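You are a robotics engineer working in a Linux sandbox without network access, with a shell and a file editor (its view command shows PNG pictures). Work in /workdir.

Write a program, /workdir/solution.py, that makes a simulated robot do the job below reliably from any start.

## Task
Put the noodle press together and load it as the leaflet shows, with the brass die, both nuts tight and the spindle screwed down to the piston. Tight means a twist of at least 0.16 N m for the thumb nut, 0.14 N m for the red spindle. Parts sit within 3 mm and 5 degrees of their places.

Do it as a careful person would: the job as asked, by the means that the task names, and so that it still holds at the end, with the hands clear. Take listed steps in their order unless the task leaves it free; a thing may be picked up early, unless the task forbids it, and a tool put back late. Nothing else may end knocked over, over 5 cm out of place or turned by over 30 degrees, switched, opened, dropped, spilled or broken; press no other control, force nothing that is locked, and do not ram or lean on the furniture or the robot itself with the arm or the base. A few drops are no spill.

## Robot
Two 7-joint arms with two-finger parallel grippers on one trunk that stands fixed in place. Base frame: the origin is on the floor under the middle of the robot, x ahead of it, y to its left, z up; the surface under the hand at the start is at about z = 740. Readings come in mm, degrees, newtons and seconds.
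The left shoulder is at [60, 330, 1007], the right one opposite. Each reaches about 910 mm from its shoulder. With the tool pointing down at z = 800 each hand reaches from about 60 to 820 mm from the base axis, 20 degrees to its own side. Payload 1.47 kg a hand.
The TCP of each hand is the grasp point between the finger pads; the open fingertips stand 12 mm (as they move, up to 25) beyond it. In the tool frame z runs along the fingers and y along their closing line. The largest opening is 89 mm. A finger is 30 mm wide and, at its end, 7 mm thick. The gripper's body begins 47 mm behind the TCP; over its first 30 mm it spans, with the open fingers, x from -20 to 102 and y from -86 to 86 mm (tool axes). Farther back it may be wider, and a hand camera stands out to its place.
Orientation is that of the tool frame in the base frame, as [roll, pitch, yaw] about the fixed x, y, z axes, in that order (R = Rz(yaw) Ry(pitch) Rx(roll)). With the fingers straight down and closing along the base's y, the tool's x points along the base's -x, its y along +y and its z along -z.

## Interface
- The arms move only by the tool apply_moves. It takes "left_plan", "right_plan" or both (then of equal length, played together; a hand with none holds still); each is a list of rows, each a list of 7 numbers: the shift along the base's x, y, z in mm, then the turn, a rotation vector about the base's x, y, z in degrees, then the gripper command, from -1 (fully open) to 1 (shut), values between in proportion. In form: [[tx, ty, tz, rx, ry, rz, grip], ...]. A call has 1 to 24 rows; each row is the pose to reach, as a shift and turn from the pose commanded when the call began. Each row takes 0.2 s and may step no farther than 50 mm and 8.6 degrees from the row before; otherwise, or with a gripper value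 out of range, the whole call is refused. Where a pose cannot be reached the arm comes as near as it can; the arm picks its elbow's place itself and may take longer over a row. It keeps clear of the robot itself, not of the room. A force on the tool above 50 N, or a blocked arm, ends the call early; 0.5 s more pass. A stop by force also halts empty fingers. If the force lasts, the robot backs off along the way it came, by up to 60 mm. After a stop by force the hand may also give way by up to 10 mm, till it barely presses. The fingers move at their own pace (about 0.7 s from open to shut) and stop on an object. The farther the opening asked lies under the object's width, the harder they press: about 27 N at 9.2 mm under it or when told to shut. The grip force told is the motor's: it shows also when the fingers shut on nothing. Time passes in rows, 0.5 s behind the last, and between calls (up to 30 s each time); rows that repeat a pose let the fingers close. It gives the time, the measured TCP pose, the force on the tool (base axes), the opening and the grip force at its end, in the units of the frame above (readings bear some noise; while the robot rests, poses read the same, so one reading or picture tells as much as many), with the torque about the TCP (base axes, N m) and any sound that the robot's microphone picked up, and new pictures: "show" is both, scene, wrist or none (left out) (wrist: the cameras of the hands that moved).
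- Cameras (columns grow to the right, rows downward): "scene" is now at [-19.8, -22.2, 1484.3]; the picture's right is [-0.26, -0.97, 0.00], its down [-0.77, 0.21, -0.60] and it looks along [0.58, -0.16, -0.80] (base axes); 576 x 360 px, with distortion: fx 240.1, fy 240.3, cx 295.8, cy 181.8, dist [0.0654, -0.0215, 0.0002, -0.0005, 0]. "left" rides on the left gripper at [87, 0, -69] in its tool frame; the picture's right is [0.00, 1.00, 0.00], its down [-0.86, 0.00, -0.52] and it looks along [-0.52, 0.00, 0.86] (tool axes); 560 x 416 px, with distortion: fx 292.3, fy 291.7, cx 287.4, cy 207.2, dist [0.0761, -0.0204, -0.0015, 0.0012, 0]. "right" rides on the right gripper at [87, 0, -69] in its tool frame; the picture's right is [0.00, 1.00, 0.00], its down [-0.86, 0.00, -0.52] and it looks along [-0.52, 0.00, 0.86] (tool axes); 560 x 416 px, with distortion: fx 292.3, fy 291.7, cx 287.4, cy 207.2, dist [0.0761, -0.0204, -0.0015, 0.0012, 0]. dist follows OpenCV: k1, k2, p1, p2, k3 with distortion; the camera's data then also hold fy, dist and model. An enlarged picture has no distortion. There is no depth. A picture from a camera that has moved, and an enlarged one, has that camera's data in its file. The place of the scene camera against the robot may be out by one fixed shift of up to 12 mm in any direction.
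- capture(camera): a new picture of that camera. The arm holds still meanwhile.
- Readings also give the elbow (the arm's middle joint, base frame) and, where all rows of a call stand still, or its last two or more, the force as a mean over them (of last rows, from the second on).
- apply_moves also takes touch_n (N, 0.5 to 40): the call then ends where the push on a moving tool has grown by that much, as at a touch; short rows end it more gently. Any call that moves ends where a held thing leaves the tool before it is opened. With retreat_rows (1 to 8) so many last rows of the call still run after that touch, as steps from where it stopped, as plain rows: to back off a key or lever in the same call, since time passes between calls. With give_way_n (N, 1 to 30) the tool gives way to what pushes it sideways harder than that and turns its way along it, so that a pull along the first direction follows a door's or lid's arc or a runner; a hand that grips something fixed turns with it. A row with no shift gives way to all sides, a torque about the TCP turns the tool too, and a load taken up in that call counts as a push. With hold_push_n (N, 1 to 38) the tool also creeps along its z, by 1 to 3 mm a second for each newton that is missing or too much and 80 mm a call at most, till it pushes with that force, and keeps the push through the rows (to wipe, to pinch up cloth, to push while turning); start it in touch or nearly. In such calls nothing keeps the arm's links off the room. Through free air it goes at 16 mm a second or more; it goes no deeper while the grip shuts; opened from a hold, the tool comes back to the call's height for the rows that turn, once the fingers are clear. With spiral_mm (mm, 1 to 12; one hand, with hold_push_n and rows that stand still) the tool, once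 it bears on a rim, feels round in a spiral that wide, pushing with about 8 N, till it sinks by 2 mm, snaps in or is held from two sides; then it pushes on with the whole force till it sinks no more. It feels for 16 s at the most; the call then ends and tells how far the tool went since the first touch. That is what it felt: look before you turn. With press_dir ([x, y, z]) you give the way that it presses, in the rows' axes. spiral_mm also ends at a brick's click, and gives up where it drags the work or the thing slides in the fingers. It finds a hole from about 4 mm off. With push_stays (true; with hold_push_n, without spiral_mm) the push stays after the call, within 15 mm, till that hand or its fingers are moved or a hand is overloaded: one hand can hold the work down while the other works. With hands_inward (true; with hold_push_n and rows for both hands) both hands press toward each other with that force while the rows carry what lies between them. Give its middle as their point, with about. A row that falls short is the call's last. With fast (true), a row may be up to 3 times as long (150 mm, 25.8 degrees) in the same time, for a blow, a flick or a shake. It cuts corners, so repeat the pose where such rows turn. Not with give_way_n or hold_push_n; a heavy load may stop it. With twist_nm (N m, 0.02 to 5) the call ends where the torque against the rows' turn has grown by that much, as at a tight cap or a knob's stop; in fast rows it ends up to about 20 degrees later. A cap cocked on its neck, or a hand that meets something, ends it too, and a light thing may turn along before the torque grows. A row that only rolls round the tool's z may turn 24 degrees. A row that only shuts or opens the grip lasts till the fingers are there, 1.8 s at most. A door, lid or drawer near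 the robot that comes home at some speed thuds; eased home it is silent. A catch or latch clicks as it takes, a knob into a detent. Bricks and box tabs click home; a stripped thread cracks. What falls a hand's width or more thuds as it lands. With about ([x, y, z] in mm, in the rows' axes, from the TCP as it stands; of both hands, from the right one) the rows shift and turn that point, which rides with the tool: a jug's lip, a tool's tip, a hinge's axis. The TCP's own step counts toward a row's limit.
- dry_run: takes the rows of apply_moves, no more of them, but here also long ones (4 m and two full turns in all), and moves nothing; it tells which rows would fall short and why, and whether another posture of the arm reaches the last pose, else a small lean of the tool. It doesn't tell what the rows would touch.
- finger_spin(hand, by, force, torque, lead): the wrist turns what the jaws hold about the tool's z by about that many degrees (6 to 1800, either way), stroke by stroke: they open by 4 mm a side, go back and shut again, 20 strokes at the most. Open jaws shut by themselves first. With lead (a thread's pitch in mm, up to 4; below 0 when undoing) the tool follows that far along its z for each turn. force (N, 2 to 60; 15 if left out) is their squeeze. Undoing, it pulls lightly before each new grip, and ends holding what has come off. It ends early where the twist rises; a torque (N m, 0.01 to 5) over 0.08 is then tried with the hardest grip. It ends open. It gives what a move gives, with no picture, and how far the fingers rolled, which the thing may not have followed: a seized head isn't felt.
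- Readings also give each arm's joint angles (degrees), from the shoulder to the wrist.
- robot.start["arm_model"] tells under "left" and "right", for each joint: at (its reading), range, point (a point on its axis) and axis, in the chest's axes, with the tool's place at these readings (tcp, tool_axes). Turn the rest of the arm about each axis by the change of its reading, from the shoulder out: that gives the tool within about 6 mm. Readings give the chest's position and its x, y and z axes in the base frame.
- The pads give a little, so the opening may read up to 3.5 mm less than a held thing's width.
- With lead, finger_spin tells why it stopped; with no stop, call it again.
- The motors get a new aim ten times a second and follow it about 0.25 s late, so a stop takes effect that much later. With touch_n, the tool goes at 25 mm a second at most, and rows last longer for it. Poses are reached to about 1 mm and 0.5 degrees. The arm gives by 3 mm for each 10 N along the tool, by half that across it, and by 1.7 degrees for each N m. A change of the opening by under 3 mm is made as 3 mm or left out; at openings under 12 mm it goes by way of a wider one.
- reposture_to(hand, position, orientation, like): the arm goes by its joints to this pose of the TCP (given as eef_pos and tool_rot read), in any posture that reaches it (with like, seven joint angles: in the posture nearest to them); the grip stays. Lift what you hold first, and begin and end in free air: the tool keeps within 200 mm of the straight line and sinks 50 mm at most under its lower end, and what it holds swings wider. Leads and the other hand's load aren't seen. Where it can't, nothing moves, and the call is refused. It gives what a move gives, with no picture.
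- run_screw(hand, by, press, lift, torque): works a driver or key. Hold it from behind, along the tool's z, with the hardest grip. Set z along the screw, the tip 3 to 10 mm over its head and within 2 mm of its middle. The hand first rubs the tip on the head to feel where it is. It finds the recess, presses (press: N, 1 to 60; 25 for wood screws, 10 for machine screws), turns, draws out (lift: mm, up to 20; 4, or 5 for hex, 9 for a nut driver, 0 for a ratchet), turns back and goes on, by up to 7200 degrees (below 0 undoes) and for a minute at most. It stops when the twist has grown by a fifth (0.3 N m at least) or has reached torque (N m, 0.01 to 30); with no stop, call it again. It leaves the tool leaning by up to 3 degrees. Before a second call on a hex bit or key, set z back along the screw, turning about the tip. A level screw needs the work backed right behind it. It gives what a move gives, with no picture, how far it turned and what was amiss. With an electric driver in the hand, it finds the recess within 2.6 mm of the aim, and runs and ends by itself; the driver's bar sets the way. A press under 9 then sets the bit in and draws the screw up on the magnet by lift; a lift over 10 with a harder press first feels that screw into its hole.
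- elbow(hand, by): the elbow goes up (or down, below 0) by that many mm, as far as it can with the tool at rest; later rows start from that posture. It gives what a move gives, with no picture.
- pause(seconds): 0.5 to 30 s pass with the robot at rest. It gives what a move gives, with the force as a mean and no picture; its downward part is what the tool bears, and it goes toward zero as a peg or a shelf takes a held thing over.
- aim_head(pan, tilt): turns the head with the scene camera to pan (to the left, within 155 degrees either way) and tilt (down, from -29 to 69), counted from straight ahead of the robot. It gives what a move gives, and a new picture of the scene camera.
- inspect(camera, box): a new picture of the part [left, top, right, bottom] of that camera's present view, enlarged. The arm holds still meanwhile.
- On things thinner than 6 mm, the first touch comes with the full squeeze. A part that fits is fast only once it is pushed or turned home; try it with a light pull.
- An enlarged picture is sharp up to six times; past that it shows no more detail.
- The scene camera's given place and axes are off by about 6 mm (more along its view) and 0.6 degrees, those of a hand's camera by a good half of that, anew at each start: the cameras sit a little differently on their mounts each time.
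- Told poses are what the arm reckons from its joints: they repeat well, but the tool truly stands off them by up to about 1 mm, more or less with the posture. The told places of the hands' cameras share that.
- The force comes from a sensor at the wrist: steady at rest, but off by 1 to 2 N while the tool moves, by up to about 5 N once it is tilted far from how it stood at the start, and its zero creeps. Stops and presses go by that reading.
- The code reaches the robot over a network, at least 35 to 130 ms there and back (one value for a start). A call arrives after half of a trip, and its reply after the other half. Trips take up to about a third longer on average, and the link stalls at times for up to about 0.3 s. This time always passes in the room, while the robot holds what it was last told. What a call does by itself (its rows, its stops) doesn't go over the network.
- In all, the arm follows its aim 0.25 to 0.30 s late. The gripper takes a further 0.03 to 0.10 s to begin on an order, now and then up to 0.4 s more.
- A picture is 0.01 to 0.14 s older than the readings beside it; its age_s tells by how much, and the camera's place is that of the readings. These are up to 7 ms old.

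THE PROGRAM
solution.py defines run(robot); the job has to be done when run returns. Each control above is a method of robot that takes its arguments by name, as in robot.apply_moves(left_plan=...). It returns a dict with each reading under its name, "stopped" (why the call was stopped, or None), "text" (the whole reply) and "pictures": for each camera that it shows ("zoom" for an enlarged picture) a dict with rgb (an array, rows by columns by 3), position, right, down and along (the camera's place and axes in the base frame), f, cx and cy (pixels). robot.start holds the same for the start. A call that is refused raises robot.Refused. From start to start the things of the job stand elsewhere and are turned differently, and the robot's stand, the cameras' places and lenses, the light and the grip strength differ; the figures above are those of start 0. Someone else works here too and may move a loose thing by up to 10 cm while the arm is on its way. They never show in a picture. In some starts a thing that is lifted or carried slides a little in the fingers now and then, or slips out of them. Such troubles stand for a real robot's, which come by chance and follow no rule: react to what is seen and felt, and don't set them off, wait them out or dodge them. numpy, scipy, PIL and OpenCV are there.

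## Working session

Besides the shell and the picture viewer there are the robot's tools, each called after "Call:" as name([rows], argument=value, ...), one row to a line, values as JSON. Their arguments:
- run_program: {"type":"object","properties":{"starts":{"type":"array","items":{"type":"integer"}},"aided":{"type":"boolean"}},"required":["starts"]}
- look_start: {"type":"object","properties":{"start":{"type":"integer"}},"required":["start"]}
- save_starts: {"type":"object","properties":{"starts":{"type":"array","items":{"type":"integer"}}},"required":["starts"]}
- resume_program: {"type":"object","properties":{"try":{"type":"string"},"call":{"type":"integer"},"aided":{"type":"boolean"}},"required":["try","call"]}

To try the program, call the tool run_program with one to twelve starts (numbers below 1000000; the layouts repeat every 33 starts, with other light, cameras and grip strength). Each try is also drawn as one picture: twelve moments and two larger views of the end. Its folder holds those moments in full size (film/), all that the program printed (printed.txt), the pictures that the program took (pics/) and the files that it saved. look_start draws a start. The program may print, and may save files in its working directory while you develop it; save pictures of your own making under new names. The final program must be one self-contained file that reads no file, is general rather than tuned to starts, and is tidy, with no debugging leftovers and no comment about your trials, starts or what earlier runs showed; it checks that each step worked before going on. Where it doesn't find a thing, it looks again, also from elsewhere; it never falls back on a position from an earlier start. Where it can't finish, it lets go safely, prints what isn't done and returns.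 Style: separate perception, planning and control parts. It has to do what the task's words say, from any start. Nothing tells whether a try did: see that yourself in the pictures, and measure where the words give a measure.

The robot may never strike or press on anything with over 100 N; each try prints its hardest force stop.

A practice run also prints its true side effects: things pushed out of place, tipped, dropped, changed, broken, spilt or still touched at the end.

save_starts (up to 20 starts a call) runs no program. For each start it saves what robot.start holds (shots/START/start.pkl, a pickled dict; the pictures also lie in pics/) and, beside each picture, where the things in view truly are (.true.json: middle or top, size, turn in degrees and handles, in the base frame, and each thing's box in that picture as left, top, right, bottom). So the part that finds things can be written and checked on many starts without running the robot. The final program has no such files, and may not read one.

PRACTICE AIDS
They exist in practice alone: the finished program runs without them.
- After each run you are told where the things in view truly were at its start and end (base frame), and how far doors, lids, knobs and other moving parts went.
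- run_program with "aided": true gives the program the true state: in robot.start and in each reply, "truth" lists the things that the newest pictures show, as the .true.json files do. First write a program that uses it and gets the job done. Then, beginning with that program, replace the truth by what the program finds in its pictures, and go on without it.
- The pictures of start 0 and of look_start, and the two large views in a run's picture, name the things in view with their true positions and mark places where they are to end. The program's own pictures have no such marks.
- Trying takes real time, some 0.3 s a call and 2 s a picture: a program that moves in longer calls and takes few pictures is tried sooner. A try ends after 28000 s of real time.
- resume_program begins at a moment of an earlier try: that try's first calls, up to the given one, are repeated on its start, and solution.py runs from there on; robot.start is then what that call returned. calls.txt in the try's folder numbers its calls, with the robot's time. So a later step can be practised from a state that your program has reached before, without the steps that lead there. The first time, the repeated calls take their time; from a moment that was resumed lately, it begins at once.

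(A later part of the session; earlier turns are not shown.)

```bash
cd /workdir && cat src/4_control.py
```

```text
# ======================================================================================
# Control
# ======================================================================================

ROWS_PER_CALL = 24
GIVE = np.array([0.15, 0.15, 0.3])  # mm that the tool gives for each newton, in its own axes
TWIST_GIVE = 1.7  # degrees for each N m
DOUGH_SQUEEZE = 4.5  # mm under its width: enough to carry it, far from denting it


class Rig:
    """The robot with its latest readings."""

    def __init__(self, robot):
        self.robot, self.readings = robot, robot.start
        self.hands = {side: Hand(self, side) for side in SIDES}
        self.head, self.head_error = None, np.eye(4)

    def call(self, name, **arguments):
        try:
            reply = getattr(self.robot, name)(**arguments)
        except self.robot.Refused as refusal:
            raise Trouble(f"{name} was refused: {refusal}") from None
        if "left_eef_pos" in reply:
            self.readings = reply
        return reply

    def picture(self, camera, box, error):
        view = View.of(self.call("inspect", camera=camera, box=[int(round(edge)) for edge in box])["pictures"]["zoom"])
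        view.camera = view.camera @ error
        return view

    def size_of(self, camera):
        return np.array(np.shape(self.robot.start["pictures"][camera]["rgb"])[1::-1], float)

    def enlarged(self, camera, frame, error, points=None, margin=0.0):
        """A picture of a camera that stands at a frame, enlarged to some points and a margin in mm around them."""
        lens, size = self.robot.start["pictures"][camera], self.size_of(camera)
        if points is None:
            return self.picture(camera, (0, 0, *size), error)
        seen = carry(inverse(frame), points)
        depths = np.maximum(seen[:, 2:], 30.0)
        pixels = np.clip((lens["cx"], lens["cy"]) + lens["f"] * seen[:, :2] / depths, 0, size)
        span = np.ptp(pixels, axis=0) + 2 * (margin + 3) * lens["f"] / depths.min()
        half = size * np.clip((span / size).max(), 1 / 6, 1) / 2
        middle = np.clip((pixels.min(0) + pixels.max(0)) / 2, half, size - half)
        return self.picture(camera, np.append(middle - half, middle + half), error)

    def head_picture(self, points=None, margin=0.0):
        return self.enlarged("scene", self.head.camera @ self.head_error, self.head_error, points, margin)

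    def aim_head(self):
        self.head = View.of(self.call("aim_head", pan=0, tilt=52)["pictures"]["scene"])

    def head_close(self):
        """One sharp picture of the work area, joined from enlarged tiles."""
        (near, right), (far, left) = WORK_AREA
        corners = self.head.project([(near, left, TABLE_Z), (near, right, TABLE_Z), (far + 20, 0, TABLE_Z + 90), (near, 0, TABLE_Z)])
        columns, rows = self.size_of("scene")
        first, last, top, bottom = max(corners[0, 0], 0), min(corners[1, 0], columns), corners[2, 1], corners[3, 1]
        width = max((last - first + 12) / 3, (bottom - top + 6) / 2 * columns / rows)
        height = width * rows / columns
        return View.joined([self.picture("scene", (column, row, column + width, row + height), self.head_error)
                            for row in (top, bottom - height) for column in np.linspace(first, last - width, 3)])


class Hand:
    """One arm with its gripper and camera; load is what it holds, as a Thing in the tool frame."""

    def __init__(self, rig, side):
        self.rig, self.side = rig, side
        self.asked, self.load, self.free = FULL_OPENING, None, None
        self.camera_error = np.eye(4)

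    def _reading(self, name):
        return np.array(self.rig.readings[f"{self.side}_{name}"], float)

    @property
    def tool(self):
        return pose(self._reading("eef_pos"), Rotation.from_euler("xyz", self._reading("tool_rot"), degrees=True).as_matrix())

    @property
    def opening(self):
        return float(self._reading("grip_width"))

    @property
    def joints(self):
        return self._reading("joint angles")

    @property
    def fingers(self):
        return fingers_at(self.tool, self.opening)

    @property
    def balls(self):
        return arm_balls(self.side, self.tool, self.opening, self.load)

    @property
    def held(self):
        """The load where it is now."""
        return Thing(self.load.shape, self.tool @ self.load.frame)

    def picture(self, points=None, margin=0.0):
        return self.rig.enlarged(self.side, self.tool @ CAMERA_AT @ self.camera_error, self.camera_error, points, margin)

    # --- motions ---

    def play(self, rows, **guards):
        """Plays rows of shift, turn and opening; tells whether a guard has ended them."""
        plan = [[*map(float, row[:6]), float(np.clip(1 - 2 * row[6] / FULL_OPENING, -1, 1))] for row in rows]
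        stop = self.rig.call("apply_moves", **{f"{self.side}_plan": plan}, **guards)["stopped"]
        if stop and "left the tool" in stop and self.load is not None:
            raise Trouble(f"the {self.load.shape.name} slipped in the {self.side} hand")
        if stop and not ("asked" in stop or "left the tool" in stop or "spiral_mm" in guards):
            raise Trouble(f"the {self.side} arm stopped: {stop}")
        return bool(stop)

    def follow(self, tools, rest=0, **guards):
        """Goes through tool poses, one per row, and rests at the last."""
        origin, tools = self.tool, list(tools) + [tools[-1]] * rest
        for first in range(0, len(tools), ROWS_PER_CALL):
            part = tools[first:first + ROWS_PER_CALL]
            rows = [[*(tool[:3, 3] - origin[:3, 3]), *rotation_vector(tool[:3, :3] @ origin[:3, :3].T), self.asked] for tool in part]
            if self.play(rows, **guards):
                return True
            origin = part[-1]
        return False

    def straight(self, tool, step=20.0, rest=0, **guards):
        """Goes straight to a pose nearby."""
        start = self.tool
        shift, vector = tool[:3, 3] - start[:3, 3], rotation_vector(tool[:3, :3] @ start[:3, :3].T)
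        count = max(1, math.ceil(length(shift) / step), math.ceil(length(vector) / 4))
        return self.follow([pose(start[:3, 3] + shift * k / count, rotation(vector * k / count) @ start[:3, :3])
                            for k in range(1, count + 1)], rest, **guards)

    def travel(self, route):
        """Follows a planned route to its end; where the wrist swings far, it goes in stages, so that the arm keeps its posture."""
        tools = poses_along(self.side, route, 42.0 if self.load is None else 32.0, 7.5, eased=True)
        twists = Postures(self.side, tools).joints[:, 4]
        stages = np.abs(np.diff(twists, prepend=twists[0])).cumsum() // 45
        for stage in np.unique(stages):
            end = tools[stages == stage][-1]
            self.follow(tools[stages == stage], rest=1)
            if self.misses(end, 6.0, 3.0) or np.abs(self.joints - Postures(self.side, end).readings).max() > 18:
                self.reposture(end)
            if self.misses(end, 6.0, 3.0):
                raise Trouble(f"the {self.side} hand fell short of its aim")

    def misses(self, tool, shift, angle):
        miss = inverse(tool) @ self.tool
        return length(miss[:3, 3]) > shift or length(rotation_vector(miss[:3, :3])) > angle

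    def reposture(self, tool):
        """Brings the arm into the posture that the plans count on; if it finds no way there, the elbow is raised first."""
        posture = Postures(self.side, tool)
        aim = {"hand": self.side, "position": tool[:3, 3].tolist(), "like": posture.readings.tolist(),
               "orientation": Rotation.from_matrix(tool[:3, :3]).as_euler("xyz", degrees=True).tolist()}
        try:
            self.rig.call("reposture_to", **aim)
        except Trouble:
            self.rig.call("elbow", hand=self.side, by=float(np.clip(posture.elbow[2] - self._reading("elbow")[2], 20, 200)))
            self.rig.call("reposture_to", **aim)

    def set_opening(self, opening):
        self.asked = opening
        self.play([[0, 0, 0, 0, 0, 0, opening]] * 2)

    def rest(self):
        self.set_opening(self.asked)

    def is_holding(self):
        forces = []
        for _ in range(4):
            self.rest()
            forces.append(self._reading("gripper_force"))
        return self.opening > 3.5 and np.mean(forces) > 0.7

    def close_on(self, shape, tool, width):
        """Comes along the tool's axis to a pose and grips a thing of some width there."""
        self.straight(backed(tool, HOVER - 15))
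        if self.straight(tool, 5, touch_n=5.0) and self.misses(tool, 3, 3):
            self.straight(backed(tool, HOVER))
            raise Trouble(f"the fingers met something on their way to the {shape.name}")
        self.straight(tool)
        self.tare()
        self.set_opening(width - DOUGH_SQUEEZE if shape is DOUGH else 0.0)
        trace("closed", shape.name, self.opening, self._reading("gripper_force"), "push", self.push)
        if abs(self.opening - width) > (8.0 if shape is DOUGH else 6.0):
            self.set_opening(roomy_opening(width))
            self.straight(backed(tool, HOVER))
            raise Trouble(f"the fingers didn't close on the {shape.name}")

    def let_go(self):
        """Opens the fingers, if they grip, and draws back along the tool's axis."""
        soft, self.load = self.load is not None and self.load.shape is DOUGH, None
        if self.asked < self.opening - 1 or soft:
            self.set_opening(roomy_opening(self.opening + 6 * soft))
        self.straight(backed(self.tool, HOVER), 15, rest=1)

    # --- feeling ---

    def tare(self):
        """Takes the present force and torque as those of a free tool."""
        self.rest()
        self.free = np.array([self._reading("ft_force"), self._reading("torque")]) @ self.tool[:3, :3]

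    @property
    def push(self):
        return self._reading("ft_force") - self.tool[:3, :3] @ self.free[0]

    @property
    def twist(self):
        return self._reading("torque") - self.tool[:3, :3] @ self.free[1]

    def give_way(self, down_force, sideways=1.0):
        """Shifts and turns the tool so that it presses down with a force, and is relieved of what pushes it aside."""
        axes = self.tool[:3, :3]
        shift = axes @ (GIVE * (axes.T @ (self.push * (sideways, sideways, 1) - down_force * Z)))
        self.play([[*shift, 0, 0, sideways * TWIST_GIVE * self.twist[2], self.asked]] * 2)

    def feel_down(self, seat_height, narrows=()):
        """Sinks until the load touches something; it goes slowly at the narrows, given as heights above the seat."""
        here, heights = self.tool, [self.tool[2, 3] - seat_height]
        while heights[-1] > -3.0:
            heights.append(heights[-1] - (1.5 if any(-3 < heights[-1] - narrow < 8 for narrow in (0, *narrows)) else 4.5))
        return self.follow([shifted(here, Z * (height - heights[0])) for height in heights[1:] or heights], touch_n=3.0)

    def ease_down(self, seat_height, hardest):
        """Presses the load on while giving way to the side; tells whether it has come loose or home."""
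        heights = [self.tool[2, 3]]
        while len(heights) < 25:
            wanted = min(max(self.push[2], 0) + 6.0, hardest(heights[-1] - seat_height))
            self.give_way(wanted, 1.6)
            heights.append(self.tool[2, 3])
            trace("   ease", round(heights[-1] - seat_height, 1), self.push, self.twist)
            if heights[-1] < seat_height + 0.6 or (heights[0] - heights[-1] > 2 and self.push[2] < 2):
                return True
            if len(heights) > 4 and heights[-4] - heights[-1] < 0.25 and self.push[2] > wanted - 2.5:
                break
        return False

    def spiral_in(self):
        """Feels round for the hole under the load."""
        start = self.tool[2, 3]
        self.play([[0, 0, 0, 0, 0, 0, self.asked]] * 2, hold_push_n=9.0, press_dir=[0, 0, -1], spiral_mm=3.5)
        trace("   spiral", self.tool[2, 3] - start)
        self.give_way(0.5)

    def lower(self, seat_height, narrows, snug=0.0):
        """Lowers the load until it bears on its seat or sticks; snug is the last stretch over which it needs a firm push."""
        gentle = 2.0 if self.load.shape is DOUGH else 10.0
        for _ in range(8):
            self.feel_down(seat_height, narrows)
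            left = self.tool[2, 3] - seat_height
            trace("lower left", round(left, 2))
            if left <= 0.8:
                return
            loose = self.ease_down(seat_height, lambda height: 36.0 if height < snug else gentle)
            self.give_way(0.5)
            if not loose or self.tool[2, 3] < seat_height + 1.5:
                return

    def draw_out(self, height):
        """Lifts the load straight out of where it sticks."""
        for _ in range(4):
            if self.tool[2, 3] < height - 3:
                self.give_way(0.0)
                self.straight(shifted(self.tool, Z * (height - self.tool[2, 3])), 5, touch_n=12.0)

    def drag(self, tool, shift):
        """Sets the shut fingertips on a thing, and draws it along the table under a light push."""
        self.set_opening(0.0)
        self.straight(shifted(tool, Z * 10))
        self.feel_down(tool[2, 3] - 4, (4,))
        self.straight(shifted(self.tool, shift), 6, hold_push_n=6.0, press_dir=[0, 0, -1])
        self.straight(shifted(self.tool, Z * LIFT), 10, rest=1)
        self.set_opening(roomy_opening(0))

    # --- screwing ---

    def twist_about(self, centre):
        """The torque with which the load resists a clockwise turn about an upright axis."""
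        return self.twist[2] + np.cross(self.tool[:3, 3] - centre, self.push)[2] / 1000

    def turn_down(self, centre, angle, pitch, **guards):
        """Turns clockwise about an upright axis and follows a thread; gives the angle turned."""
        start = self.tool
        self.follow([shifted(turned_about(start, centre, Z * -part), Z * -pitch * part / 360)
                     for part in np.linspace(0, angle, 1 + math.ceil(angle / 8))[1:]], rest=0 if guards else 1, **guards)
        return (-rotation_vector(self.tool[:3, :3] @ start[:3, :3].T)[2] + 90) % 360 - 90

    def start_thread(self, centre, angle, thread):
        """Gives a load that sits on its thread a first turn under a light push, and tries with a light pull that it has caught."""
        for part in np.diff(np.linspace(0, angle, 1 + math.ceil(angle / 45))):
            self.give_way(4.0)
            self.turn_down(centre, part, thread.pitch, twist_nm=thread.torque)
            trace("   first turn", round(part), self.tool[2, 3], self.push, self.twist_about(centre))
        self.give_way(0.0)
        for _ in range(5):
            self.straight(shifted(self.tool, Z * 1.7), rest=1)
            trace("   pull", self.tool[2, 3], self.push)
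            if self.push[2] < -3.0:
                self.give_way(0.0)
                return
        raise Trouble(f"the {self.load.shape.name} doesn't catch its thread")

    def stroke(self, centre, angle, thread):
        """One stroke on a thread; gives the angle turned and, if it has come tight, the torque."""
        turned = 0.0
        while turned < angle - 4:
            turned += max(self.turn_down(centre, angle - turned, thread.pitch, twist_nm=0.6 * thread.torque), 1.0)
            self.rest()
            trace("   stroke", round(turned), "z", self.tool[2, 3], self.push, "twist", self.twist_about(centre))
            while turned < angle + 12 and (self.twist_about(centre) > 0.3 * thread.torque or turned < angle - 4):
                if self.twist_about(centre) >= thread.torque:
                    return turned, self.twist_about(centre)
                creep = 2.0 if self.twist_about(centre) < 0.65 * thread.torque else 1.0
                self.turn_down(centre, creep, thread.pitch)
                turned += creep
                trace("   creep", round(turned), self.push, "twist", self.twist_about(centre))
                if self.twist_about(centre) < 0.25 * thread.torque:
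                    break
        return turned, None

    def screw(self, thing, seat_height, angle, thread):
        """Screws a gripped thing down stroke by stroke, to about a height, until it is tight; gives the torque reached."""
        start, centre, sunk = self.tool, thing.centre, 0.0
        wide, travel = roomy_opening(self.opening), thing.frame[2, 3] - seat_height
        while sunk < travel + 4.0:
            before = self.tool
            self.give_way(1.5)
            start = shifted(start, (self.tool - before)[:3, 3] * (1, 1, 0))
            turned, torque = self.stroke(centre, angle, thread)
            sunk += thread.pitch * turned / 360
            thing.frame[2, 3] = seat_height + max(travel - sunk, 0)
            lever = np.eye(3) - rotation(Z * -turned)
            centre += lever.T @ self.push * GIVE[0] / (lever[0] @ lever[0] + 0.5)
            self.give_way(0.0)
            self.set_opening(wide)
            if torque:
                return torque
            grip = shifted(start, Z * -min(sunk, travel))
            self.follow([turned_about(grip, centre, Z * -part) for part in np.linspace(turned, 0, 1 + math.ceil(turned / 8))[1:]], rest=1)
            self.tare()
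            self.set_opening(0.0)
        raise Trouble(f"the {thing.shape.name} turns without coming tight")
```

```bash
cd /workdir && sed -n 1,290p src/5_job.py
```

```text
# ======================================================================================
# The job
# ======================================================================================

PARKED = {"left": (430, 400, 1230, 0, 0, 0), "right": (430, -300, 1230, 0, 0, 0)}
CARE = [{}, {"spacing": 5}, {"spacing": 5, "slack": 0.7}]  # how holds are sought, from the usual way to the last resort

# A step of the leaflet: the part, what it sits on and where, how far above that it is set down, the heights above
# that at which it enters something, the last stretch over which it is a snug fit, and its thread.
Step = collections.namedtuple("Step", "shape base place fall narrows snug thread", defaults=(0.0, None))
Thread = collections.namedtuple("Thread", "pitch torque")
STEPS = [
    Step(DISH, STAND, (0, 0, 24.5), 0, (4,)),
    Step(CRADLE, STAND, (0, 0, 76), 0, (139, 112)),
    Step(DIE, CRADLE, (0, 0, 8), 0, (8,)),
    Step(BARREL, DIE, (0, 0, 12.7), 0, (7,)),
    Step(DOUGH, BARREL, (0, 0, 0), 32, (38,)),
    Step(PISTON, BARREL, (0, 0, 53), 0, (17,), snug=13),
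    Step(BAR, STAND, (0, 0, 188), 0, (27,)),
    Step(NUT, STAND, (POST_X, 0, 202), 9, (4,), thread=Thread(1.5, 0.28)),
    Step(NUT, STAND, (-POST_X, 0, 202), 9, (4,), thread=Thread(1.5, 0.28)),
    Step(SPINDLE, BAR, (0, 0, -4), 17, (4,), thread=Thread(4.0, 0.28)),
]


class Job:
    def __init__(self, robot):
        self.rig = Rig(robot)
        self.hands = self.rig.hands
        self.scene = None
        self.press = []  # the stand and the parts that are known to sit in it
        self.pending = None  # the part that has been set in but isn't checked yet
        self.last_seen = None  # where a part that has gone missing was last known to be
        self.doubted = []  # things that a look from above didn't confirm
        self.tries = collections.Counter()  # the grips tried in the present step, by hand and family
        self.failed_puts = 0  # with the present grip

    @property
    def stand(self):
        return self.press[0]

    def others(self, thing):
        return [other for other in self.scene.things if other is not thing]

    # --- getting about ---

    def go(self, hand, tool, opening=None):
        if opening is not None:
            hand.asked = opening
        width = hand.opening if hand.load is not None else max(hand.opening, hand.asked)
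        other = self.hands[other_side(hand.side)]
        hand.travel(plan_route(self.scene, hand.side, hand.tool, tool, width, hand.load, other.balls))

    def park(self, *hands):
        for hand in hands:
            parked = tool_of(hand.side, PARKED[hand.side])
            if hand.misses(parked, 20, 10):
                self.go(hand, parked)

    def take_turn(self, side):
        """The hand of a side, with the other one out of its way."""
        self.park(self.hands[other_side(side)])
        return self.hands[side]

    def unfold(self):
        """Brings both arms from any start into their easy posture, clear of the head's view."""
        for hand in sorted(self.hands.values(), key=lambda hand: hand.side == "left"):
            here = stance_of(hand.side, hand.tool)
            wound = hand.joints[6] * (-1 if hand.side == "left" else 1)
            here[5] += 360 * round((wound - here[5]) / 360)
            above = np.array([here[0], max(here[1], PARKED["right"][1]), max(here[2], 1130), *here[3:]])
            hand.travel([here, above, np.array(PARKED[hand.side], float)])

    # --- getting to know the room ---

    def survey(self):
        self.unfold()
        self.rig.aim_head()
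        wide = self.rig.head_picture()
        self.scene = Scene(*find_room(wide))
        stands = search(wide, STAND, *WORK_AREA, self.scene.things, slack=6)
        if not stands:
            raise Trouble("the stand isn't in sight")
        self.press = stands[:1]
        self.stand.frame[2, 3] = TABLE_Z
        self.scene.things.append(self.stand)
        for side in sorted(SIDES, key=lambda side: -length(self.stand.centre - SHOULDERS[side])):
            if not any(self.calibrate_hand(self.take_turn(side)) for _ in range(3)):
                print(f"the {side} camera sees the stand poorly")
        self.park(*self.hands.values())
        close = self.rig.head_close()
        self.calibrate_head(close)
        close.camera, wide.camera = close.camera @ self.rig.head_error, wide.camera @ self.rig.head_error
        table, leaflets = find_room(wide)
        self.scene = Scene(table, leaflets + self.press)
        self.scene.things += find_missing(close, self.scene)
        show(close, self.scene.things, "head")

    def calibrate_head(self, view):
        """Finds how the head's camera truly sits from where it sees the stand."""
        place = self.stand.frame[:2, 3]
        seen = Scan(view, STAND, place - 50, place + 50).candidates(0, 1)[0]
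        rough = inverse(view.camera) @ shifted(view.camera, self.stand.frame[:3, 3] - seen.frame[:3, 3])
        results = []
        for ahead in (-12, 0, 12):
            first = rough @ pose(ahead * unit(carry(inverse(view.camera), self.stand.centre)))
            error, stand = calibrate([View(view.rgb, view.camera @ first, view.f, *view.centre)], [self.stand.frame],
                                     (0.5, 0.5, 0.1), (6, 6, 7, 0.4, 0.4, 0.4))
            results.append((stand.score, first @ error))
        self.rig.head_error = max(results, key=lambda result: result[0])[1]
        trace("head", self.rig.head_error[:3, 3], rotation_vector(self.rig.head_error[:3, :3]), [round(r[0], 2) for r in results])

    def calibrate_hand(self, hand):
        """Finds how the hand's camera truly sits, and where the stand is, from several views; tells whether they agree."""
        tools = varied(*viewpoints(self.scene, hand.side, self.stand.centre - 25 * Z, (290, 370, 470, 590)), 4)
        views, hiders = [], []
        for tool in sorted(tools, key=lambda tool: stance_of(hand.side, tool)[5]):
            self.go(hand, tool, FULL_OPENING)
            views.append(hand.picture(self.stand.skin, 25))
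            hiders.append(hand.fingers)
        place = self.stand.centre[:2]
        guesses = [Scan(view, STAND, place - 130, place + 130).candidates(0, 1)[0].frame for view in views]
        error, stand = calibrate(views, guesses, (8, 8, 2), (3.5, 3.5, 6, 0.35, 0.35, 0.35), hiders)
        hand.camera_error = hand.camera_error @ error
        trace("calibrated", hand.side, hand.camera_error[:3, 3], rotation_vector(hand.camera_error[:3, :3]), stand.score, stand.frame[:3, 3], bearing(stand.frame[:3, 0]))
        self.stand.frame = stand.frame
        return stand.score > 0.42

    def loose(self, shape):
        return [thing for thing in self.scene.of(shape) if thing not in self.press]

    def is_doubted(self, thing):
        return any(other.shape is thing.shape and length(other.centre - thing.centre) < 15 for other in self.doubted)

    def forget(self, thing):
        """Counts a thing as missing, so that it is looked for anew."""
        self.scene.things.remove(thing)
        self.last_seen = thing.centre

    def look_from_elsewhere(self, target, distances, used=()):
        """Brings a hand to where its camera looks at a point, from another direction than the eyes used; gives that hand."""
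        options = []
        for side in SIDES:
            for tool, cost in zip(*viewpoints(self.scene, side, target, distances)):
                apart = min((angle_between(carry(tool, CAMERA_AT[:3, 3]) - target, eye - target) for eye in used), default=0)
                options.append((cost - min(apart, 50) / 10, side, tool))
        for _, side, tool in sorted(options, key=lambda option: option[0])[:5]:
            with contextlib.suppress(Trouble):
                self.go(self.take_turn(side), tool, FULL_OPENING)
                return self.hands[side]
        return None

    def lookouts(self):
        """Goes from one view of the table to the next: near the last trace, from the head, then all over.

        Each gives a picture, the rectangle to search in it, the camera's way to enlarge, and the fingers in view.
        """
        near = self.stand.centre if self.last_seen is None else self.last_seen
        places = [carry(self.stand.frame, (x, y, 0))[:2] for x, y in ((0, 130), (0, -130), (170, 0), (-170, 0))]
        places += list(itertools.product((380, 600, 800), range(-480, 600, 260)))
        places.sort(key=lambda place: length(place - near[:2]))
        for place in ([] if self.last_seen is None else [near[:2]]) + [None] + places:
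            if place is None:
                self.park(*self.hands.values())
                yield self.rig.head_close(), WORK_AREA, self.rig.head_picture, None
            elif self.scene.on_table(np.array([[*place, TABLE_Z]])):
                hand = self.look_from_elsewhere(np.append(place, TABLE_Z), (330, 420, 520))
                if hand:
                    yield hand.picture(), (np.subtract(place, 220), np.add(place, 220)), hand.picture, hand.fingers

    def find(self, shape, needed=1):
        """Makes sure that enough loose things of a shape are known, and looks for one that has just gone missing."""
        enough = len(self.loose(shape)) >= needed
        if enough and self.last_seen is None:
            return
        for count, (view, area, enlarge, fingers) in enumerate(self.lookouts()):
            show(view, [], "search")
            for suspect in suspects(view, shape, area, self.scene, fingers, 3):
                close, place = enlarge(suspect.skin, 25), suspect.centre[:2]
                found = search(close, shape, place - 25, place + 25, self.scene.things, shape.tilts, 1, fingers, slack=1.5)[:1]
                trace("   suspect", suspect.centre, suspect.score, suspect.rank, [(round(lean(t.frame)), round(t.score, 2), round(t.rank, 2), round(t.colour, 2)) for t in found])
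                show(close, found, "suspect")
                if found and found[0].score > (0.6 if self.is_doubted(found[0]) else 0.5 if count < 7 else 0.4):
                    self.scene.things += found
                    self.last_seen = None
                    return
            if count > 0 and enough:
                self.last_seen = None
                return
        raise Trouble(f"the {shape.name} is nowhere to be seen", final=True)

    # --- taking ---

    def look_for(self, hand, thing):
        """Measures a loose thing from above; tells whether it is in sight."""
        shape, place, others = thing.shape, thing.centre[:2], self.others(thing)
        view = hand.picture(thing.skin, 20)
        if thing.lies_on_table:
            found = search(view, shape, place - 20, place + 20, others, shape.tilts, 1, hand.fingers)
        else:
            found = [best_fit([view], shape, [thing.frame], (3, 3, 3, 5, 5, 4), hider(others, hand.fingers))]
        trace("look", thing.shape.name, [(t.centre - thing.centre, round(t.score, 2), round(getattr(t, "rank", 0), 2), round(getattr(t, "colour", 0), 2), round(lean(t.frame), 1)) for t in found])
        show(view, found[:1], "look")
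        if not found or found[0].score < 0.45:
            view = hand.picture()
            wider = search(view, shape, place - 130, place + 130, others, shape.tilts, 3, hand.fingers)
            trace("look wider", thing.shape.name, [(t.centre - thing.centre, round(t.score, 2), round(t.rank, 2), round(t.colour, 2), round(lean(t.frame), 1)) for t in wider])
            show(view, wider[:1], "look")
            found = [each for each in wider[:1] if length(each.centre - thing.centre) > 12 and each.score > 0.45] or found
        if found:
            thing.frame = nearest_twin(shape, found[0].frame, thing.frame)
        return bool(found)

    def reach_for(self, thing, way):
        """Brings the hand of a plan over a thing, and sees that this still lies as planned; gives the hand."""
        hand, grip = self.take_turn(way.side), way.grip
        planned = thing.frame = way.frames[0]
        self.tries[way.side, grip.family] += 1
        self.go(hand, backed(thing.frame @ grip.frame, HOVER), roomy_opening(grip.width))
        found_again = self.is_doubted(thing)
        if not self.look_for(hand, thing) and not found_again:
            self.forget(thing)
            self.doubted.append(thing)
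            raise Trouble(f"the {thing.shape.name} isn't where it was seen")
        if thing.shape is SPINDLE:
            thing.frame = rolled_like(thing.frame, planned)
        change = inverse(planned) @ thing.frame
        if length(change[:3, 3]) > 12 or length(rotation_vector(change[:3, :3])) > 15:
            raise Trouble(f"the {thing.shape.name} lies differently than seen before")
        self.doubted = [other for other in self.doubted if not found_again or other.shape is not thing.shape]
        return hand

    def pick(self, thing, way, lift):
        """Takes a thing with the hand and grip of a plan, and lifts it."""
        hand = self.reach_for(thing, way)
        hand.close_on(thing.shape, thing.frame @ way.grip.frame, way.grip.width)
        hand.load, self.failed_puts = Thing(thing.shape, inverse(hand.tool) @ thing.frame), 0
        self.scene.things.remove(thing)
        hand.straight(shifted(hand.tool, lift), 10, rest=1)
        if self.measure_load(hand) > 12 or grip_depth(hand.load, hand.opening) < 4.5:
            self.lay_down(hand)
            raise Trouble(f"the {thing.shape.name} slid in the fingers and is taken anew")
        return hand

    def measure_load(self, hand, among=()):
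        """Sees how the load sits in the fingers, and gives how far it has slid; among: things that may hide a part of it."""
        held = hand.held
        if held.shape is DOUGH:
            held.shape = model_dough(hand.opening / 39.4)
        view, hidden_by = hand.picture(held.skin, 16), hider(among, hand.fingers)
        seen = fit_held(view, held, hand.tool, hidden_by)
        show(view, [seen], "load", hidden_by)
        trace("load", hand.tool[:3, :3].T @ (seen.centre - held.centre), hand.tool[:3, :3].T @ rotation_vector(seen.frame[:3, :3] @ held.frame[:3, :3].T), round(seen.score, 2), 'depth', grip_depth(Thing(seen.shape, inverse(hand.tool) @ seen.frame), hand.opening))
        if seen.score < 0.35:
            raise Trouble(f"the {held.shape.name} isn't seen in the {hand.side} hand")
        hand.load.frame = inverse(hand.tool) @ seen.frame
        return max(length(seen.centre - held.centre), angle_between(seen.frame[:3, 2], held.frame[:3, 2]))

    def present_holds(self, hand, frame, rise, **wishes):
        """The holds at a frame with the grip that a hand has on its load."""
        grip = Grip(inverse(hand.load.frame), hand.opening, 0, None)
        return Holds(self.scene, hand.load.shape, frame, Z * rise, grips=[grip], **CARE[-1], **wishes)

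    def lay_down(self, hand, spot=None):
        """Sets the load on the table, at a given frame or wherever that is easiest."""
        shape = hand.load.shape
        spots = [spot] if spot is not None else [each for tilt in shape.tilts for each in free_spots(self.scene, shape, tilt, (), 5, hand.held.centre)]
        ways = [self.present_holds(hand, frame, LIFT).best(hand.side, 0) for frame in spots]
        ways = [(cost + length(frame[:3, 3] - hand.held.centre) / 60 + 3 * (abs(lean(frame) - shape.tilts[0]) > 10), frame) for cost, frame in ways]
        cost, frame = min(ways, key=lambda way: way[0], default=(np.inf, None))
        if not np.isfinite(cost):
            raise Trouble(f"there is no place to lay the {shape.name} down")
        self.go(hand, shifted(frame, Z * LIFT) @ inverse(hand.load.frame))
        self.measure_load(hand)
        tool = frame @ inverse(hand.load.frame)
        hand.straight(shifted(tool, Z * 15))
        hand.feel_down(tool[2, 3])
        self.scene.things.append(Thing(shape, frame))
        hand.let_go()

    def hand_over(self, giver, plan):
        """Passes the load to the other hand."""
        taker, grip = self.hands[other_side(giver.side)], plan.put.grip
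        self.go(giver, plan.meeting @ inverse(giver.load.frame))
        self.measure_load(giver)
        self.go(taker, backed(giver.held.frame @ plan.second, HOVER), roomy_opening(grip.width))
        view = taker.picture(giver.held.skin, 12)
        seen = fit_thing([view], giver.held, (1.5, 1.5, 1.5, 1, 1, 1), hider([], giver.fingers))
```

```bash
cd /workdir && sed -n 291,600p src/5_job.py
```

```text
        show(view, [seen], "handover")
        trace("handover", seen.centre - giver.held.centre, seen.score)
        seen.frame = seen.frame @ plan.second @ inverse(grip.frame)
        taker.close_on(seen.shape, seen.frame @ grip.frame, grip.width)
        taker.load = Thing(seen.shape, inverse(taker.tool) @ seen.frame)
        giver.let_go()
        self.park(giver)
        self.measure_load(taker)
        return taker

    def fetch(self, step):
        """Gets a step's part into a hand that can put it."""
        for hand in self.hands.values():
            if hand.load is not None:
                self.measure_load(hand)
                if self.failed_puts < 2:
                    return hand
                self.lay_down(hand)
        self.find(step.shape)
        for _ in range(5):
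            thing, plan, lift = self.choose(step)
            if isinstance(plan, Carry):
                return self.pick(thing, plan, lift)
            if isinstance(plan, Handover):
                return self.hand_over(self.pick(thing, plan.take, lift), plan)
            if isinstance(plan, Relay):
                self.lay_down(self.pick(thing, plan.take, lift), plan.take.frames[1])
            else:
                self.reach_for(thing, plan.take).drag(thing.frame @ plan.take.grip.frame, plan.shift)
                thing.frame = shifted(thing.frame, plan.shift)
        raise Trouble(f"the {step.shape.name} doesn't come to lie well")

    def holds_for(self, scene, thing, step, care):
        """The holds for taking a loose thing, and those for putting it in a scene."""
        seat, rise = self.seat_of(step, step.fall), self.rise_for(step)
        lift = LIFT if thing.lies_on_table else max(LIFT, seat[2, 3] + rise - thing.frame[2, 3])
        return (Holds(self.scene, thing.shape, thing.frame, Z * lift, [thing], **care).shun(self.tries),
                Holds(scene, thing.shape, seat, Z * rise, [thing], **care, **self.wishes_for(step)))

    def choose(self, step):
        """The loose thing to take for a step, the plan for it, and the shift that lifts it."""
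        things = sorted(self.loose(step.shape), key=lambda thing: length(thing.centre - self.seat_of(step)[:3, 3]) + 10 * lean(thing.frame))
        for care, thing in itertools.product(CARE, things):
            picks, puts = self.holds_for(self.scene, thing, step, care)
            plan = plan_fetch(self.scene, picks, puts) or care is CARE[-1] and plan_drag(self.scene, thing)
            if plan:
                return thing, plan, picks.shift
        self.forget(things[0])
        raise Trouble(f"no hand can bring the {step.shape.name} to its place")

    def bring_forward(self, step):
        """Moves a step's part to a free spot, if it couldn't be taken any more once the press has grown."""
        built = [Thing(earlier.shape, self.seat_of(earlier)) for earlier in STEPS[:STEPS.index(step)]]
        for hand in self.hands.values():
            if hand.load is not None:
                self.lay_down(hand)
        self.find(step.shape, 1 + sum(thing.shape is step.shape for thing in built))
        for thing in self.loose(step.shape):
            later = Scene(self.scene.table, self.scene.things + built)
            if not best_carries([Holds(later, thing.shape, thing.frame, Z * LIFT, [thing], slack=-0.3)]):
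                for care in CARE:
                    picks, puts = self.holds_for(later, thing, step, care)
                    plan = best_carries([picks]) and plan_relay(self.scene, picks, puts)
                    trace("forward", thing.shape.name, care, plan and plan.cost)
                    if plan:
                        self.lay_down(self.pick(thing, plan.take, picks.shift), plan.take.frames[1])
                        break

    # --- putting ---

    def seat_of(self, step, above=0.0):
        bases = ([thing.frame for thing in self.press if thing.shape is step.base]
                 or [self.seat_of(earlier) for earlier in STEPS if earlier.shape is step.base])
        return pose(carry(bases[0], step.place) + Z * above, self.stand.frame[:3, :3])

    @staticmethod
    def rise_for(step):
        return max(step.narrows) + 15.0

    @staticmethod
    def wishes_for(step):
        return {"upright": 3.0 if step.shape is NUT else 1.0, "threaded": step.thread is not None}

    def measure_press(self, hand, riders=()):
        """Sees where the press stands, as the hand's camera has it from here."""
        parts = self.press + list(riders)
        view = hand.picture(np.vstack([thing.skin for thing in parts]), 10)
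        hidden_by = hider(parts + ([hand.held] if hand.load else []), hand.fingers)

        def fit_from(start):
            move_together(parts, shifted(start, Z * (TABLE_Z - start[2, 3])))
            return fit_thing([view], self.stand, (2, 2, 0.7, 0, 0, 0.5), hidden_by, riders=parts[1:])
        known = self.stand.frame
        seen = fit_from(known)
        trace("press", seen.frame[:3, 3] - known[:3, 3], wrap(bearing(seen.frame[:3, 0]) - bearing(known[:3, 0])), round(seen.score, 2))
        if seen.score < 0.36:
            view = hand.picture()
            guesses = Scan(view, STAND, known[:2, 3] - 130, known[:2, 3] + 130).candidates(0, 2)
            others = [fit_from(nearest_twin(STAND, fit_thing([view], guess, (5, 5, 0, 0, 0, 2), reach=14.0).frame, known)) for guess in guesses]
            trace("press wider", [(t.frame[:3, 3] - known[:3, 3], t.score) for t in others])
            seen = max([seen] + [other for other in others if other.score > max(seen.score + 0.08, 0.38)], key=lambda thing: thing.score)
        move_together(parts, seen.frame)
        show(view, parts, "press", hidden_by)
        if length(seen.frame[:3, 3] - known[:3, 3]) > 10 or angle_between(seen.frame[:3, 0], known[:3, 0]) > 5:
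            raise Trouble("the press stands elsewhere than before")

    def put(self, hand, step):
        """Sets the load into its place in the press, or onto its thread, and lets go."""
        rise = self.rise_for(step)
        for extra in (0, 4, 8) if step.shape is DOUGH else (0,):
            cost, goal = self.present_holds(hand, self.seat_of(step, step.fall + extra), rise, **self.wishes_for(step)).best(hand.side, 0)
            if np.isfinite(cost):
                step = step._replace(fall=step.fall + extra, narrows=[narrow - extra for narrow in step.narrows])
                break
        else:
            self.failed_puts = 2
            raise Trouble(f"the {step.shape.name} can't be put as it sits in the fingers")
        yaw = pose(axes=self.stand.frame[:3, :3].T @ goal[:3, :3])

        def aim(above):
            return self.seat_of(step, step.fall + above) @ yaw @ inverse(hand.load.frame)
        aside = 0.0 if step.shape.period != 180 else step.shape.skin[:, 1].max() + 12
        towards_arm = goal[:3, 1] * np.sign(goal[:3, 1] @ (SHOULDERS[hand.side] - goal[:3, 3]))
        self.failed_puts += 1
        self.go(hand, shifted(aim(rise), aside * towards_arm))
        if self.measure_load(hand) > 8:
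            raise Trouble(f"the {step.shape.name} has slid in the fingers")
        self.measure_press(hand)
        hand.straight(aim(rise - 3))
        hand.straight(aim(rise - 7))
        try:
            self.insert(hand, step)
        except Trouble:
            if hand.is_holding():
                hand.draw_out(aim(rise)[2, 3])
            raise
        self.pending = Thing(step.shape, hand.held.frame if step.thread else self.seat_of(step))
        self.scene.things.append(self.pending)
        hand.let_go()

    def insert(self, hand, step):
        """Lowers the load into the press by feel, and sees that it is down and hasn't just crept up in the fingers."""
        near_enough = 2.5 if step.snug else min(4.5, 0.55 * min(step.narrows))

        def height():
            return hand.held.frame[2, 3] - self.seat_of(step, step.fall)[2, 3]
        hand.tare()
        for attempt in range(1 if step.shape is DOUGH else 3):
            if attempt == 1 + bool(step.snug):
                hand.spiral_in()
                self.measure_load(hand, self.press)
            hand.lower(hand.tool[2, 3] - height(), step.narrows, step.snug)
            self.measure_load(hand, self.press)
            trace("inserted", height())
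            if lean(hand.held.frame) > (15 if step.shape is DOUGH else 5):
                raise Trouble(f"the {step.shape.name} has caught on one side")
            if height() <= near_enough:
                break
        else:
            raise Trouble(f"the {step.shape.name} doesn't go in; it stays {height():.0f} mm too high")
        if step.thread:
            centre = hand.held.centre
            hand.start_thread(centre, free_turn(self.scene, hand.side, hand.tool, centre, hand.opening), step.thread)

    def tighten(self, thing, step):
        """Screws a part that sits on its thread down until it is tight."""
        travel = thing.frame[2, 3] - self.seat_of(step)[2, 3]
        plan = plan_strokes(Holds(self.scene, step.shape, rolled_like(self.seat_of(step), thing.frame), Z * max(travel, 1), [thing],
                                  spacing=step.shape.period or 15))
        trace("strokes", plan.side, plan.grip.family, plan.angle, round(plan.cost, 1), "travel", travel)
        hand, thing.frame = self.take_turn(plan.side), shifted(plan.frame, Z * travel)
        self.go(hand, backed(thing.frame @ plan.grip.frame, HOVER), roomy_opening(plan.grip.width))
        self.measure_press(hand, [thing])
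        view = hand.picture(thing.skin, 15)
        seen = best_fit([view], step.shape, [thing.frame], (1.5, 1.5, 3, 0, 0, 10 if step.shape.period else 0), hider(self.press, hand.fingers))
        trace("on thread", seen.centre - thing.centre, seen.score)
        show(view, [seen], "thread")
        if seen.score < 0.35:
            self.give_up_pending(None)
        thing.frame = nearest_twin(step.shape, seen.frame, thing.frame)
        hand.close_on(step.shape, thing.frame @ plan.grip.frame, plan.grip.width)
        try:
            torque = hand.screw(thing, self.seat_of(step)[2, 3], plan.angle, step.thread)
        finally:
            hand.let_go()
        print(f"the {step.shape.name} is tight at {torque:.2f} N m")
        thing.frame = rolled_like(self.seat_of(step), thing.frame)

    def confirm(self, thing, step):
        """Checks by sight that a part sits in its place; in doubt, it looks from elsewhere too."""
        hand, eyes = min(self.hands.values(), key=lambda hand: length(hand.tool[:3, 3] - thing.centre)), []
        for _ in range(3):
            self.measure_press(hand, [thing])
            view, hidden_by = hand.picture(thing.skin, 15), hider(self.press, hand.fingers)
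            seen = best_fit([view], thing.shape, [thing.frame], (2, 2, 2.5, 2, 2, 10 if thing.shape is SPINDLE else 1), hidden_by)
            miss = seen.centre - thing.centre
            trace("placed", step.shape.name, self.stand.frame[:3, :3].T @ miss, lean(seen.frame), seen.score)
            show(view, [seen], "placed", hidden_by)
            if seen.score > 0.35 and np.abs(miss).max() < 3.0 and lean(seen.frame) < 4.5:
                thing.frame = shifted(thing.frame, miss * (0.5, 0.5, 0))
                return
            eyes.append(view.eye)
            hand = len(eyes) < 3 and self.look_from_elsewhere(thing.centre, (190, 260, 340), eyes)
            if not hand:
                break
        self.give_up_pending(seen if seen.score > 0.45 else None)

    def give_up_pending(self, seen):
        """Counts the part that was set in as loose again: where it is seen, or else as missing."""
        thing, self.pending = self.pending, None
        if seen:
            thing.frame = seen.frame
        else:
            self.forget(thing)
        raise Trouble(f"the {thing.shape.name} doesn't sit in its place")

    # --- the course of the job ---

    def install(self, step):
        if self.pending is None:
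            self.put(self.fetch(step), step)
        if step.thread:
            self.tighten(self.pending, step)
        self.confirm(self.pending, step)
        self.press.append(self.pending)
        self.pending = None

    def recover(self, step):
        """After a setback: finds out what the hands still hold, and draws the empty ones back."""
        for hand in self.hands.values():
            if hand.load is not None and not hand.is_holding():
                trace("lost", hand.load.shape.name, "at", hand.held.centre)
                held, seat = hand.held, self.seat_of(step, step.fall if step.thread else 0)
                if step is STEPS[len(self.press) - 1] and length((held.frame - seat)[:2, 3]) < 10:
                    self.pending = Thing(step.shape, seat)
                    self.scene.things.append(self.pending)
                else:
                    self.last_seen = held.centre
                hand.let_go()
            elif hand.load is None and self.scene.hand_gap(hand.side, hand.tool[None], hand.opening)[0] < 8:
                hand.let_go()

    def persist(self, action, step):
        """Does something for a step, again after each setback."""
        for setbacks in itertools.count():
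            dump(self, len(self.press) - 1)
            try:
                if setbacks:
                    self.recover(step)
                action(step)
                self.tries.clear()
                return
            except Trouble as trouble:
                print(f"setback: {trouble}")
                if trouble.final or setbacks >= 9:
                    raise

    def complete(self):
        for action, step in itertools.product((self.bring_forward, self.install), STEPS[len(self.press) - 1:]):
            self.persist(action, step)

    def withdraw(self):
        """Lays down what the hands may hold, and takes them clear of the work."""
        for hand in self.hands.values():
            if hand.load is not None:
                with contextlib.suppress(Trouble):
                    self.lay_down(hand)
            with contextlib.suppress(Trouble):
                self.park(hand)


def run(robot):
    job = Job(robot)
    try:
        job.survey()
        job.complete()
        print("the press is put together and loaded")
    except Trouble as trouble:
        print(f"stopped: {trouble}")
        print("not done: " + ", ".join(step.shape.name for step in STEPS[max(len(job.press) - 1, 0):]))
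    job.withdraw()
```

```bash
cd /workdir && pkill -f sim.py; cat dev/hooks.py dev/load.py dev/mk.py dev/x1.py dev/x3.py dev/x6.py dev/ed.py; cat /tmp/s0.txt /tmp/s1.txt | wc -l
```

```text
# ---- development hooks ----
import os,time,pickle,base64,traceback,zlib
np.set_printoptions(precision=2,suppress=True,linewidth=200)
_D={'n':0,'rig':None}
def _f(a):
    if isinstance(a,(float,np.floating)): return '%.2f'%a
    return str(a).replace('np.float64','').replace('array','')
def trace(*a):
    r=_D['rig']
    with open('log.txt','a') as f: _print('[%d %.0fs]'%(_D.get('calls',0),r.readings['t'] if r else 0),*map(_f,a),file=f)
_print=print
def print(*a): trace('PRINT',*a); _print(*a)
def show(view,things,tag,hidden_by=None):
    im=((view.rgb/255.)**.8*255).astype(np.uint8)[...,::-1].copy()
    for t in things:
        h=hidden_by
        if h is not None and getattr(h,'__name__','')=='before': h=h(t)
        s=EdgeSearch(view,t.shape,inverse(view.camera)@t.frame,1,h)
        if len(s.points):
            for p in s.start: cv2.circle(im,tuple(np.round(p*16).astype(int)),10,(0,255,0),-1,cv2.LINE_AA,4)
    if _D.get('last_truth') and tag in('look','placed','thread','load'):
        for t in things:
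            c=[q for q in _D['last_truth'] if t.shape.name.split()[-1] in q['name'] and 'board' not in q['name'] and 'rest' not in q['name']]
            if c: q=min(c,key=lambda q:length(t.centre-q['centre'])); trace('      err',t.centre-q['centre'])
    if _D.get('job') and _D['job'].scene:
        j=_D['job']; pickle.dump(dict(state(j),truth=_D.get('last_truth'),png=cv2.imencode('.png',view.rgb)[1],cam=(view.camera,view.f,*view.centre),shown=[(t.shape.name,t.frame) for t in things],tools={s:(h.tool,h.opening) for s,h in j.hands.items()}),open('v%03d_%s.pkl'%(_D['n']+1,tag),'wb'))
    _D['n']+=1; cv2.putText(im,'%d %s c%d'%(_D['n'],tag,_D.get('calls',0)),(4,14),0,.5,(0,255,255)); cv2.imwrite('v%03d_%s.jpg'%(_D['n'],tag),im)
_call=Rig.call
def _logged(self,name,**k):
    _D['rig']=self; r=_call(self,name,**k); _D['calls']=_D.get('calls',0)+1
    if r.get('stopped') and 'asked' not in r['stopped']: trace('STOP',name,r['stopped'])
    if _D.get('joints',1) and name in('apply_moves','reposture_to','elbow'):
        for s,h in self.hands.items():
            if s+'_plan' in k or k.get('hand')==s:
                P=Postures(s,h.tool); dv=h.joints-P.readings
                if np.abs(dv).max()>_D.get('joints',30): trace('   J',s[0],np.round(stance_of(s,h.tool)),'q',np.round(h.joints),'nat',np.round(P.readings),'elbow',np.round(h._reading('elbow')),np.round(P.elbow))
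    if name=='inspect' and r.get('truth'): _D['last_truth']=r['truth']
    return r
Rig.call=_logged
SHAPES={s.name:s for s in ON_TABLE+[LEAFLET,TABLE]}
def state(job):
    th=lambda t:(t.shape.name,t.frame)
    st=dict(table=th(job.scene.table),things=[th(t) for t in job.scene.things],press=[job.scene.things.index(t) for t in job.press],head=job.rig.head_error,pending=job.pending and job.scene.things.index(job.pending),last_seen=job.last_seen,
        hands={s:(h.asked,h.load and th(h.load),h.camera_error) for s,h in job.hands.items()},calls=_D.get('calls',0),
        lens={c:dict(f=p['f'],cx=p['cx'],cy=p['cy'],shape=np.shape(p['rgb'])) for c,p in job.rig.robot.start['pictures'].items()})
    return st
def dump(job,tag):
    pickle.dump(state(job),open('state_c%d.pkl'%_D.get('calls',0),'wb')); trace('== step',tag)
_init=Job.__init__
def _init2(self,robot): _init(self,robot); _D['job']=self
Job.__init__=_init2
def restore(job,st):
    th=lambda t:Thing(SHAPES[t[0]],t[1])
    job.scene=Scene(th(st['table']),[th(t) for t in st['things']]); job.press=[job.scene.things[i] for i in st['press']]; job.rig.head_error=st['head']
    for s,(a,l,e) in st['hands'].items(): h=job.hands[s]; h.asked=a; h.load=l and th(l); h.camera_error=e
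    job.rig.robot.start['pictures']={c:dict(p,rgb=np.zeros(p['shape'],np.uint8)) for c,p in st['lens'].items()}
    job.pending=st.get('pending') and job.scene.things[st['pending']]; job.last_seen=st.get('last_seen')
    _D['calls']=st['calls']; job.rig.aim_head()
import glob,pickle,sys,time,os
for f in sorted(glob.glob('/workdir/src/[0-9]_*.py')): exec(compile(open(f).read(),f,'exec'))
np.set_printoptions(precision=2,suppress=True,linewidth=170)
sys.path.insert(0,'/workdir/dev')
from rect import tile
NAMES={'noodle press stand':STAND,'noodle dish':DISH,'wooden cradle':CRADLE,'brass die':DIE,'slotted steel die':STEEL_DIE,'steel barrel':BARREL,'rice dough':DOUGH,'piston':PISTON,'cross bar':BAR,'thumb nut':NUT,'red spindle':SPINDLE,'spindle rest':REST,'dough board':BOARD}
def truth_thing(t):
    sh=NAMES[t['name']]; c=t['centre']
    return Thing(sh,pose((c[0],c[1],t['foot_top_z'][0]),rotation(Z*t['yaw'])))
def overlay(view,things,scale=1,hidden_by=None,gamma=.75,col=(0,255,0)):
    im=cv2.resize(((view.rgb/255.)**gamma*255).astype(np.uint8)[...,::-1],None,fx=scale,fy=scale,interpolation=cv2.INTER_CUBIC).copy()
    for t in things:
        s=EdgeSearch(view,t.shape,inverse(view.camera)@t.frame,1,hidden_by)
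        if len(s.points):
            for p in s.start: cv2.circle(im,tuple(np.round(((p+.5)*scale-.5)*16).astype(int)),14,col,-1,cv2.LINE_AA,4)
    return im
SHAPES={s.name:s for s in ON_TABLE+[LEAFLET,TABLE]}
class Shot:
    def __init__(s,run,n):
        s.read(sorted(glob.glob('/workdir/runs/%s*/v%03d_*.pkl'%(run,n)),key=lambda f:len(f.split('/')[3]))[0])
    def read(s,f):
        d=s.d=pickle.load(open(f,'rb')); th=lambda t:t and Thing(SHAPES[t[0]],t[1])
        s.view=View(cv2.imdecode(d['png'],1),*d['cam']); s.things=[th(t) for t in d['things']]; s.press=[s.things[i] for i in d['press']]; s.scene=Scene(th(d['table']),s.things)
        s.shown=[th(t) for t in d['shown']]; s.side=min(SIDES,key=lambda k:length((d['tools'][k][0]@CAMERA_AT)[:3,3]-s.view.eye))
        s.tool,s.opening=d['tools'][s.side]; s.fingers=fingers_at(s.tool,s.opening); s.load=th(d['hands'][s.side][1]); s.held=s.load and Thing(s.load.shape,s.tool@s.load.frame)
def save(ims,cols=2): cv2.imwrite('/tmp/a.png',tile(ims,cols))
def rectify(view,frame,z,x0,x1,y0,y1,s=14):
    xs=np.arange(x0,x1,1/s); ys=np.arange(y0,y1,1/s); P=np.stack(np.broadcast_arrays(xs[None],ys[:,None],z),-1).astype(float)
    px=view.project(carry(frame,P)).astype(np.float32); im=cv2.remap(((view.rgb/255.)**.8*255).astype(np.uint8)[...,::-1],px[...,0],px[...,1],cv2.INTER_CUBIC)
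    for x in range(int(np.ceil(x0)),int(x1)):
        for y in range(int(np.ceil(y0)),int(y1)):
            if x%2==0 and y%2==0: cv2.circle(im,(int((x-x0)*s),int((y-y0)*s)),2 if x%10==0 and y%10==0 else 1,(0,255,0) if x%10 or y%10 else (0,0,255),-1)
    return im
import json
def zoom_views(run,first,count):
    fs=sorted(glob.glob('/workdir/runs/%s*/pics/*_zoom.json'%run))[first:first+count]
    return [View.of(dict(json.load(open(f)),rgb=cv2.imread(f[:-4]+'png')[...,::-1].copy())) for f in fs]
def load_state(run,call=None):
    fs=sorted(glob.glob('/workdir/runs/%s*/state_c*.pkl'%run),key=lambda f:int(f.split('_c')[-1][:-4]))
    d=pickle.load(open(fs[-1] if call is None else [f for f in fs if f.endswith('_c%d.pkl'%call)][0],'rb')); th=lambda t:t and Thing(SHAPES[t[0]],t[1])
    job=Job.__new__(Job); job.scene=Scene(th(d['table']),[th(t) for t in d['things']]); job.press=[job.scene.things[i] for i in d['press']]; return job
trace=show=lambda *a:0
def last_shot(run,call):
    fs=sorted(glob.glob('/workdir/runs/%s/v*.pkl'%run)); best=None
    for f in fs:
        if pickle.load(open(f,'rb'))['calls']<=call: best=int(f.split('/v')[-1][:3])
    return Shot(run,best)
def job_of(s):
    job=Job.__new__(Job); job.scene=s.scene; job.press=s.press; return job
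def top(sc,extra=(),s=.8):
    im=np.full((int(900*s),int(1600*s),3),255,np.uint8)
    P=lambda p:(int((800-p[1])*s),int((1100-p[0])*s))
    for t,c in [(t,(0,0,0)) for t in sc.things+[sc.table]]+[(t,(0,0,255)) for t in extra]:
        for p in t.skin: cv2.circle(im,P(p),1,c,-1)
    return im
import sys,glob,base64
s=''.join(open(f).read() for f in sorted(glob.glob('/workdir/src/[0-9]_*.py')))+open('/workdir/dev/hooks.py').read()
if len(sys.argv)>2: s+='\nSTATE=pickle.loads(base64.b64decode(%r))\n'%base64.b64encode(open(sys.argv[2],'rb').read()).decode()
s+=open(sys.argv[1]).read()
compile(s,'solution.py','exec'); open('/workdir/solution.py','w').write(s)
_run=run
def run(robot):
    t0=time.time()
    try: _run(robot)
    except Exception: print(traceback.format_exc()[-700:])
    print('real %.0f cpu %.0f'%(time.time()-t0,time.process_time()))
def run(robot):
    job=Job(robot); restore(job,STATE)
    try: job.complete()
    except Trouble as t: trace('GAVE UP',t)
    except Exception: traceback.print_exc()
def run(robot):
    job=Job(robot); restore(job,STATE)
    try: job.persist(job.install,STEPS[len(job.press)-1])
    except Trouble as t: trace('GAVE UP',t)
    except Exception: traceback.print_exc()
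class Ed:
    def __init__(s,p): s.p='/workdir/'+p; s.s=open(s.p).read()
    def __enter__(s): return s
    def __exit__(s,t,*a):
        if t is None: open(s.p,'w').write(s.s)
    def r(s,a,b):
        assert a in s.s,a
        s.s=s.s.replace(a,b)
    def span(s,a,b,new):
        i=s.s.index(a); j=s.s.index(b,i) if b else len(s.s); s.s=s.s[:i]+new+s.s[j:]
134
```

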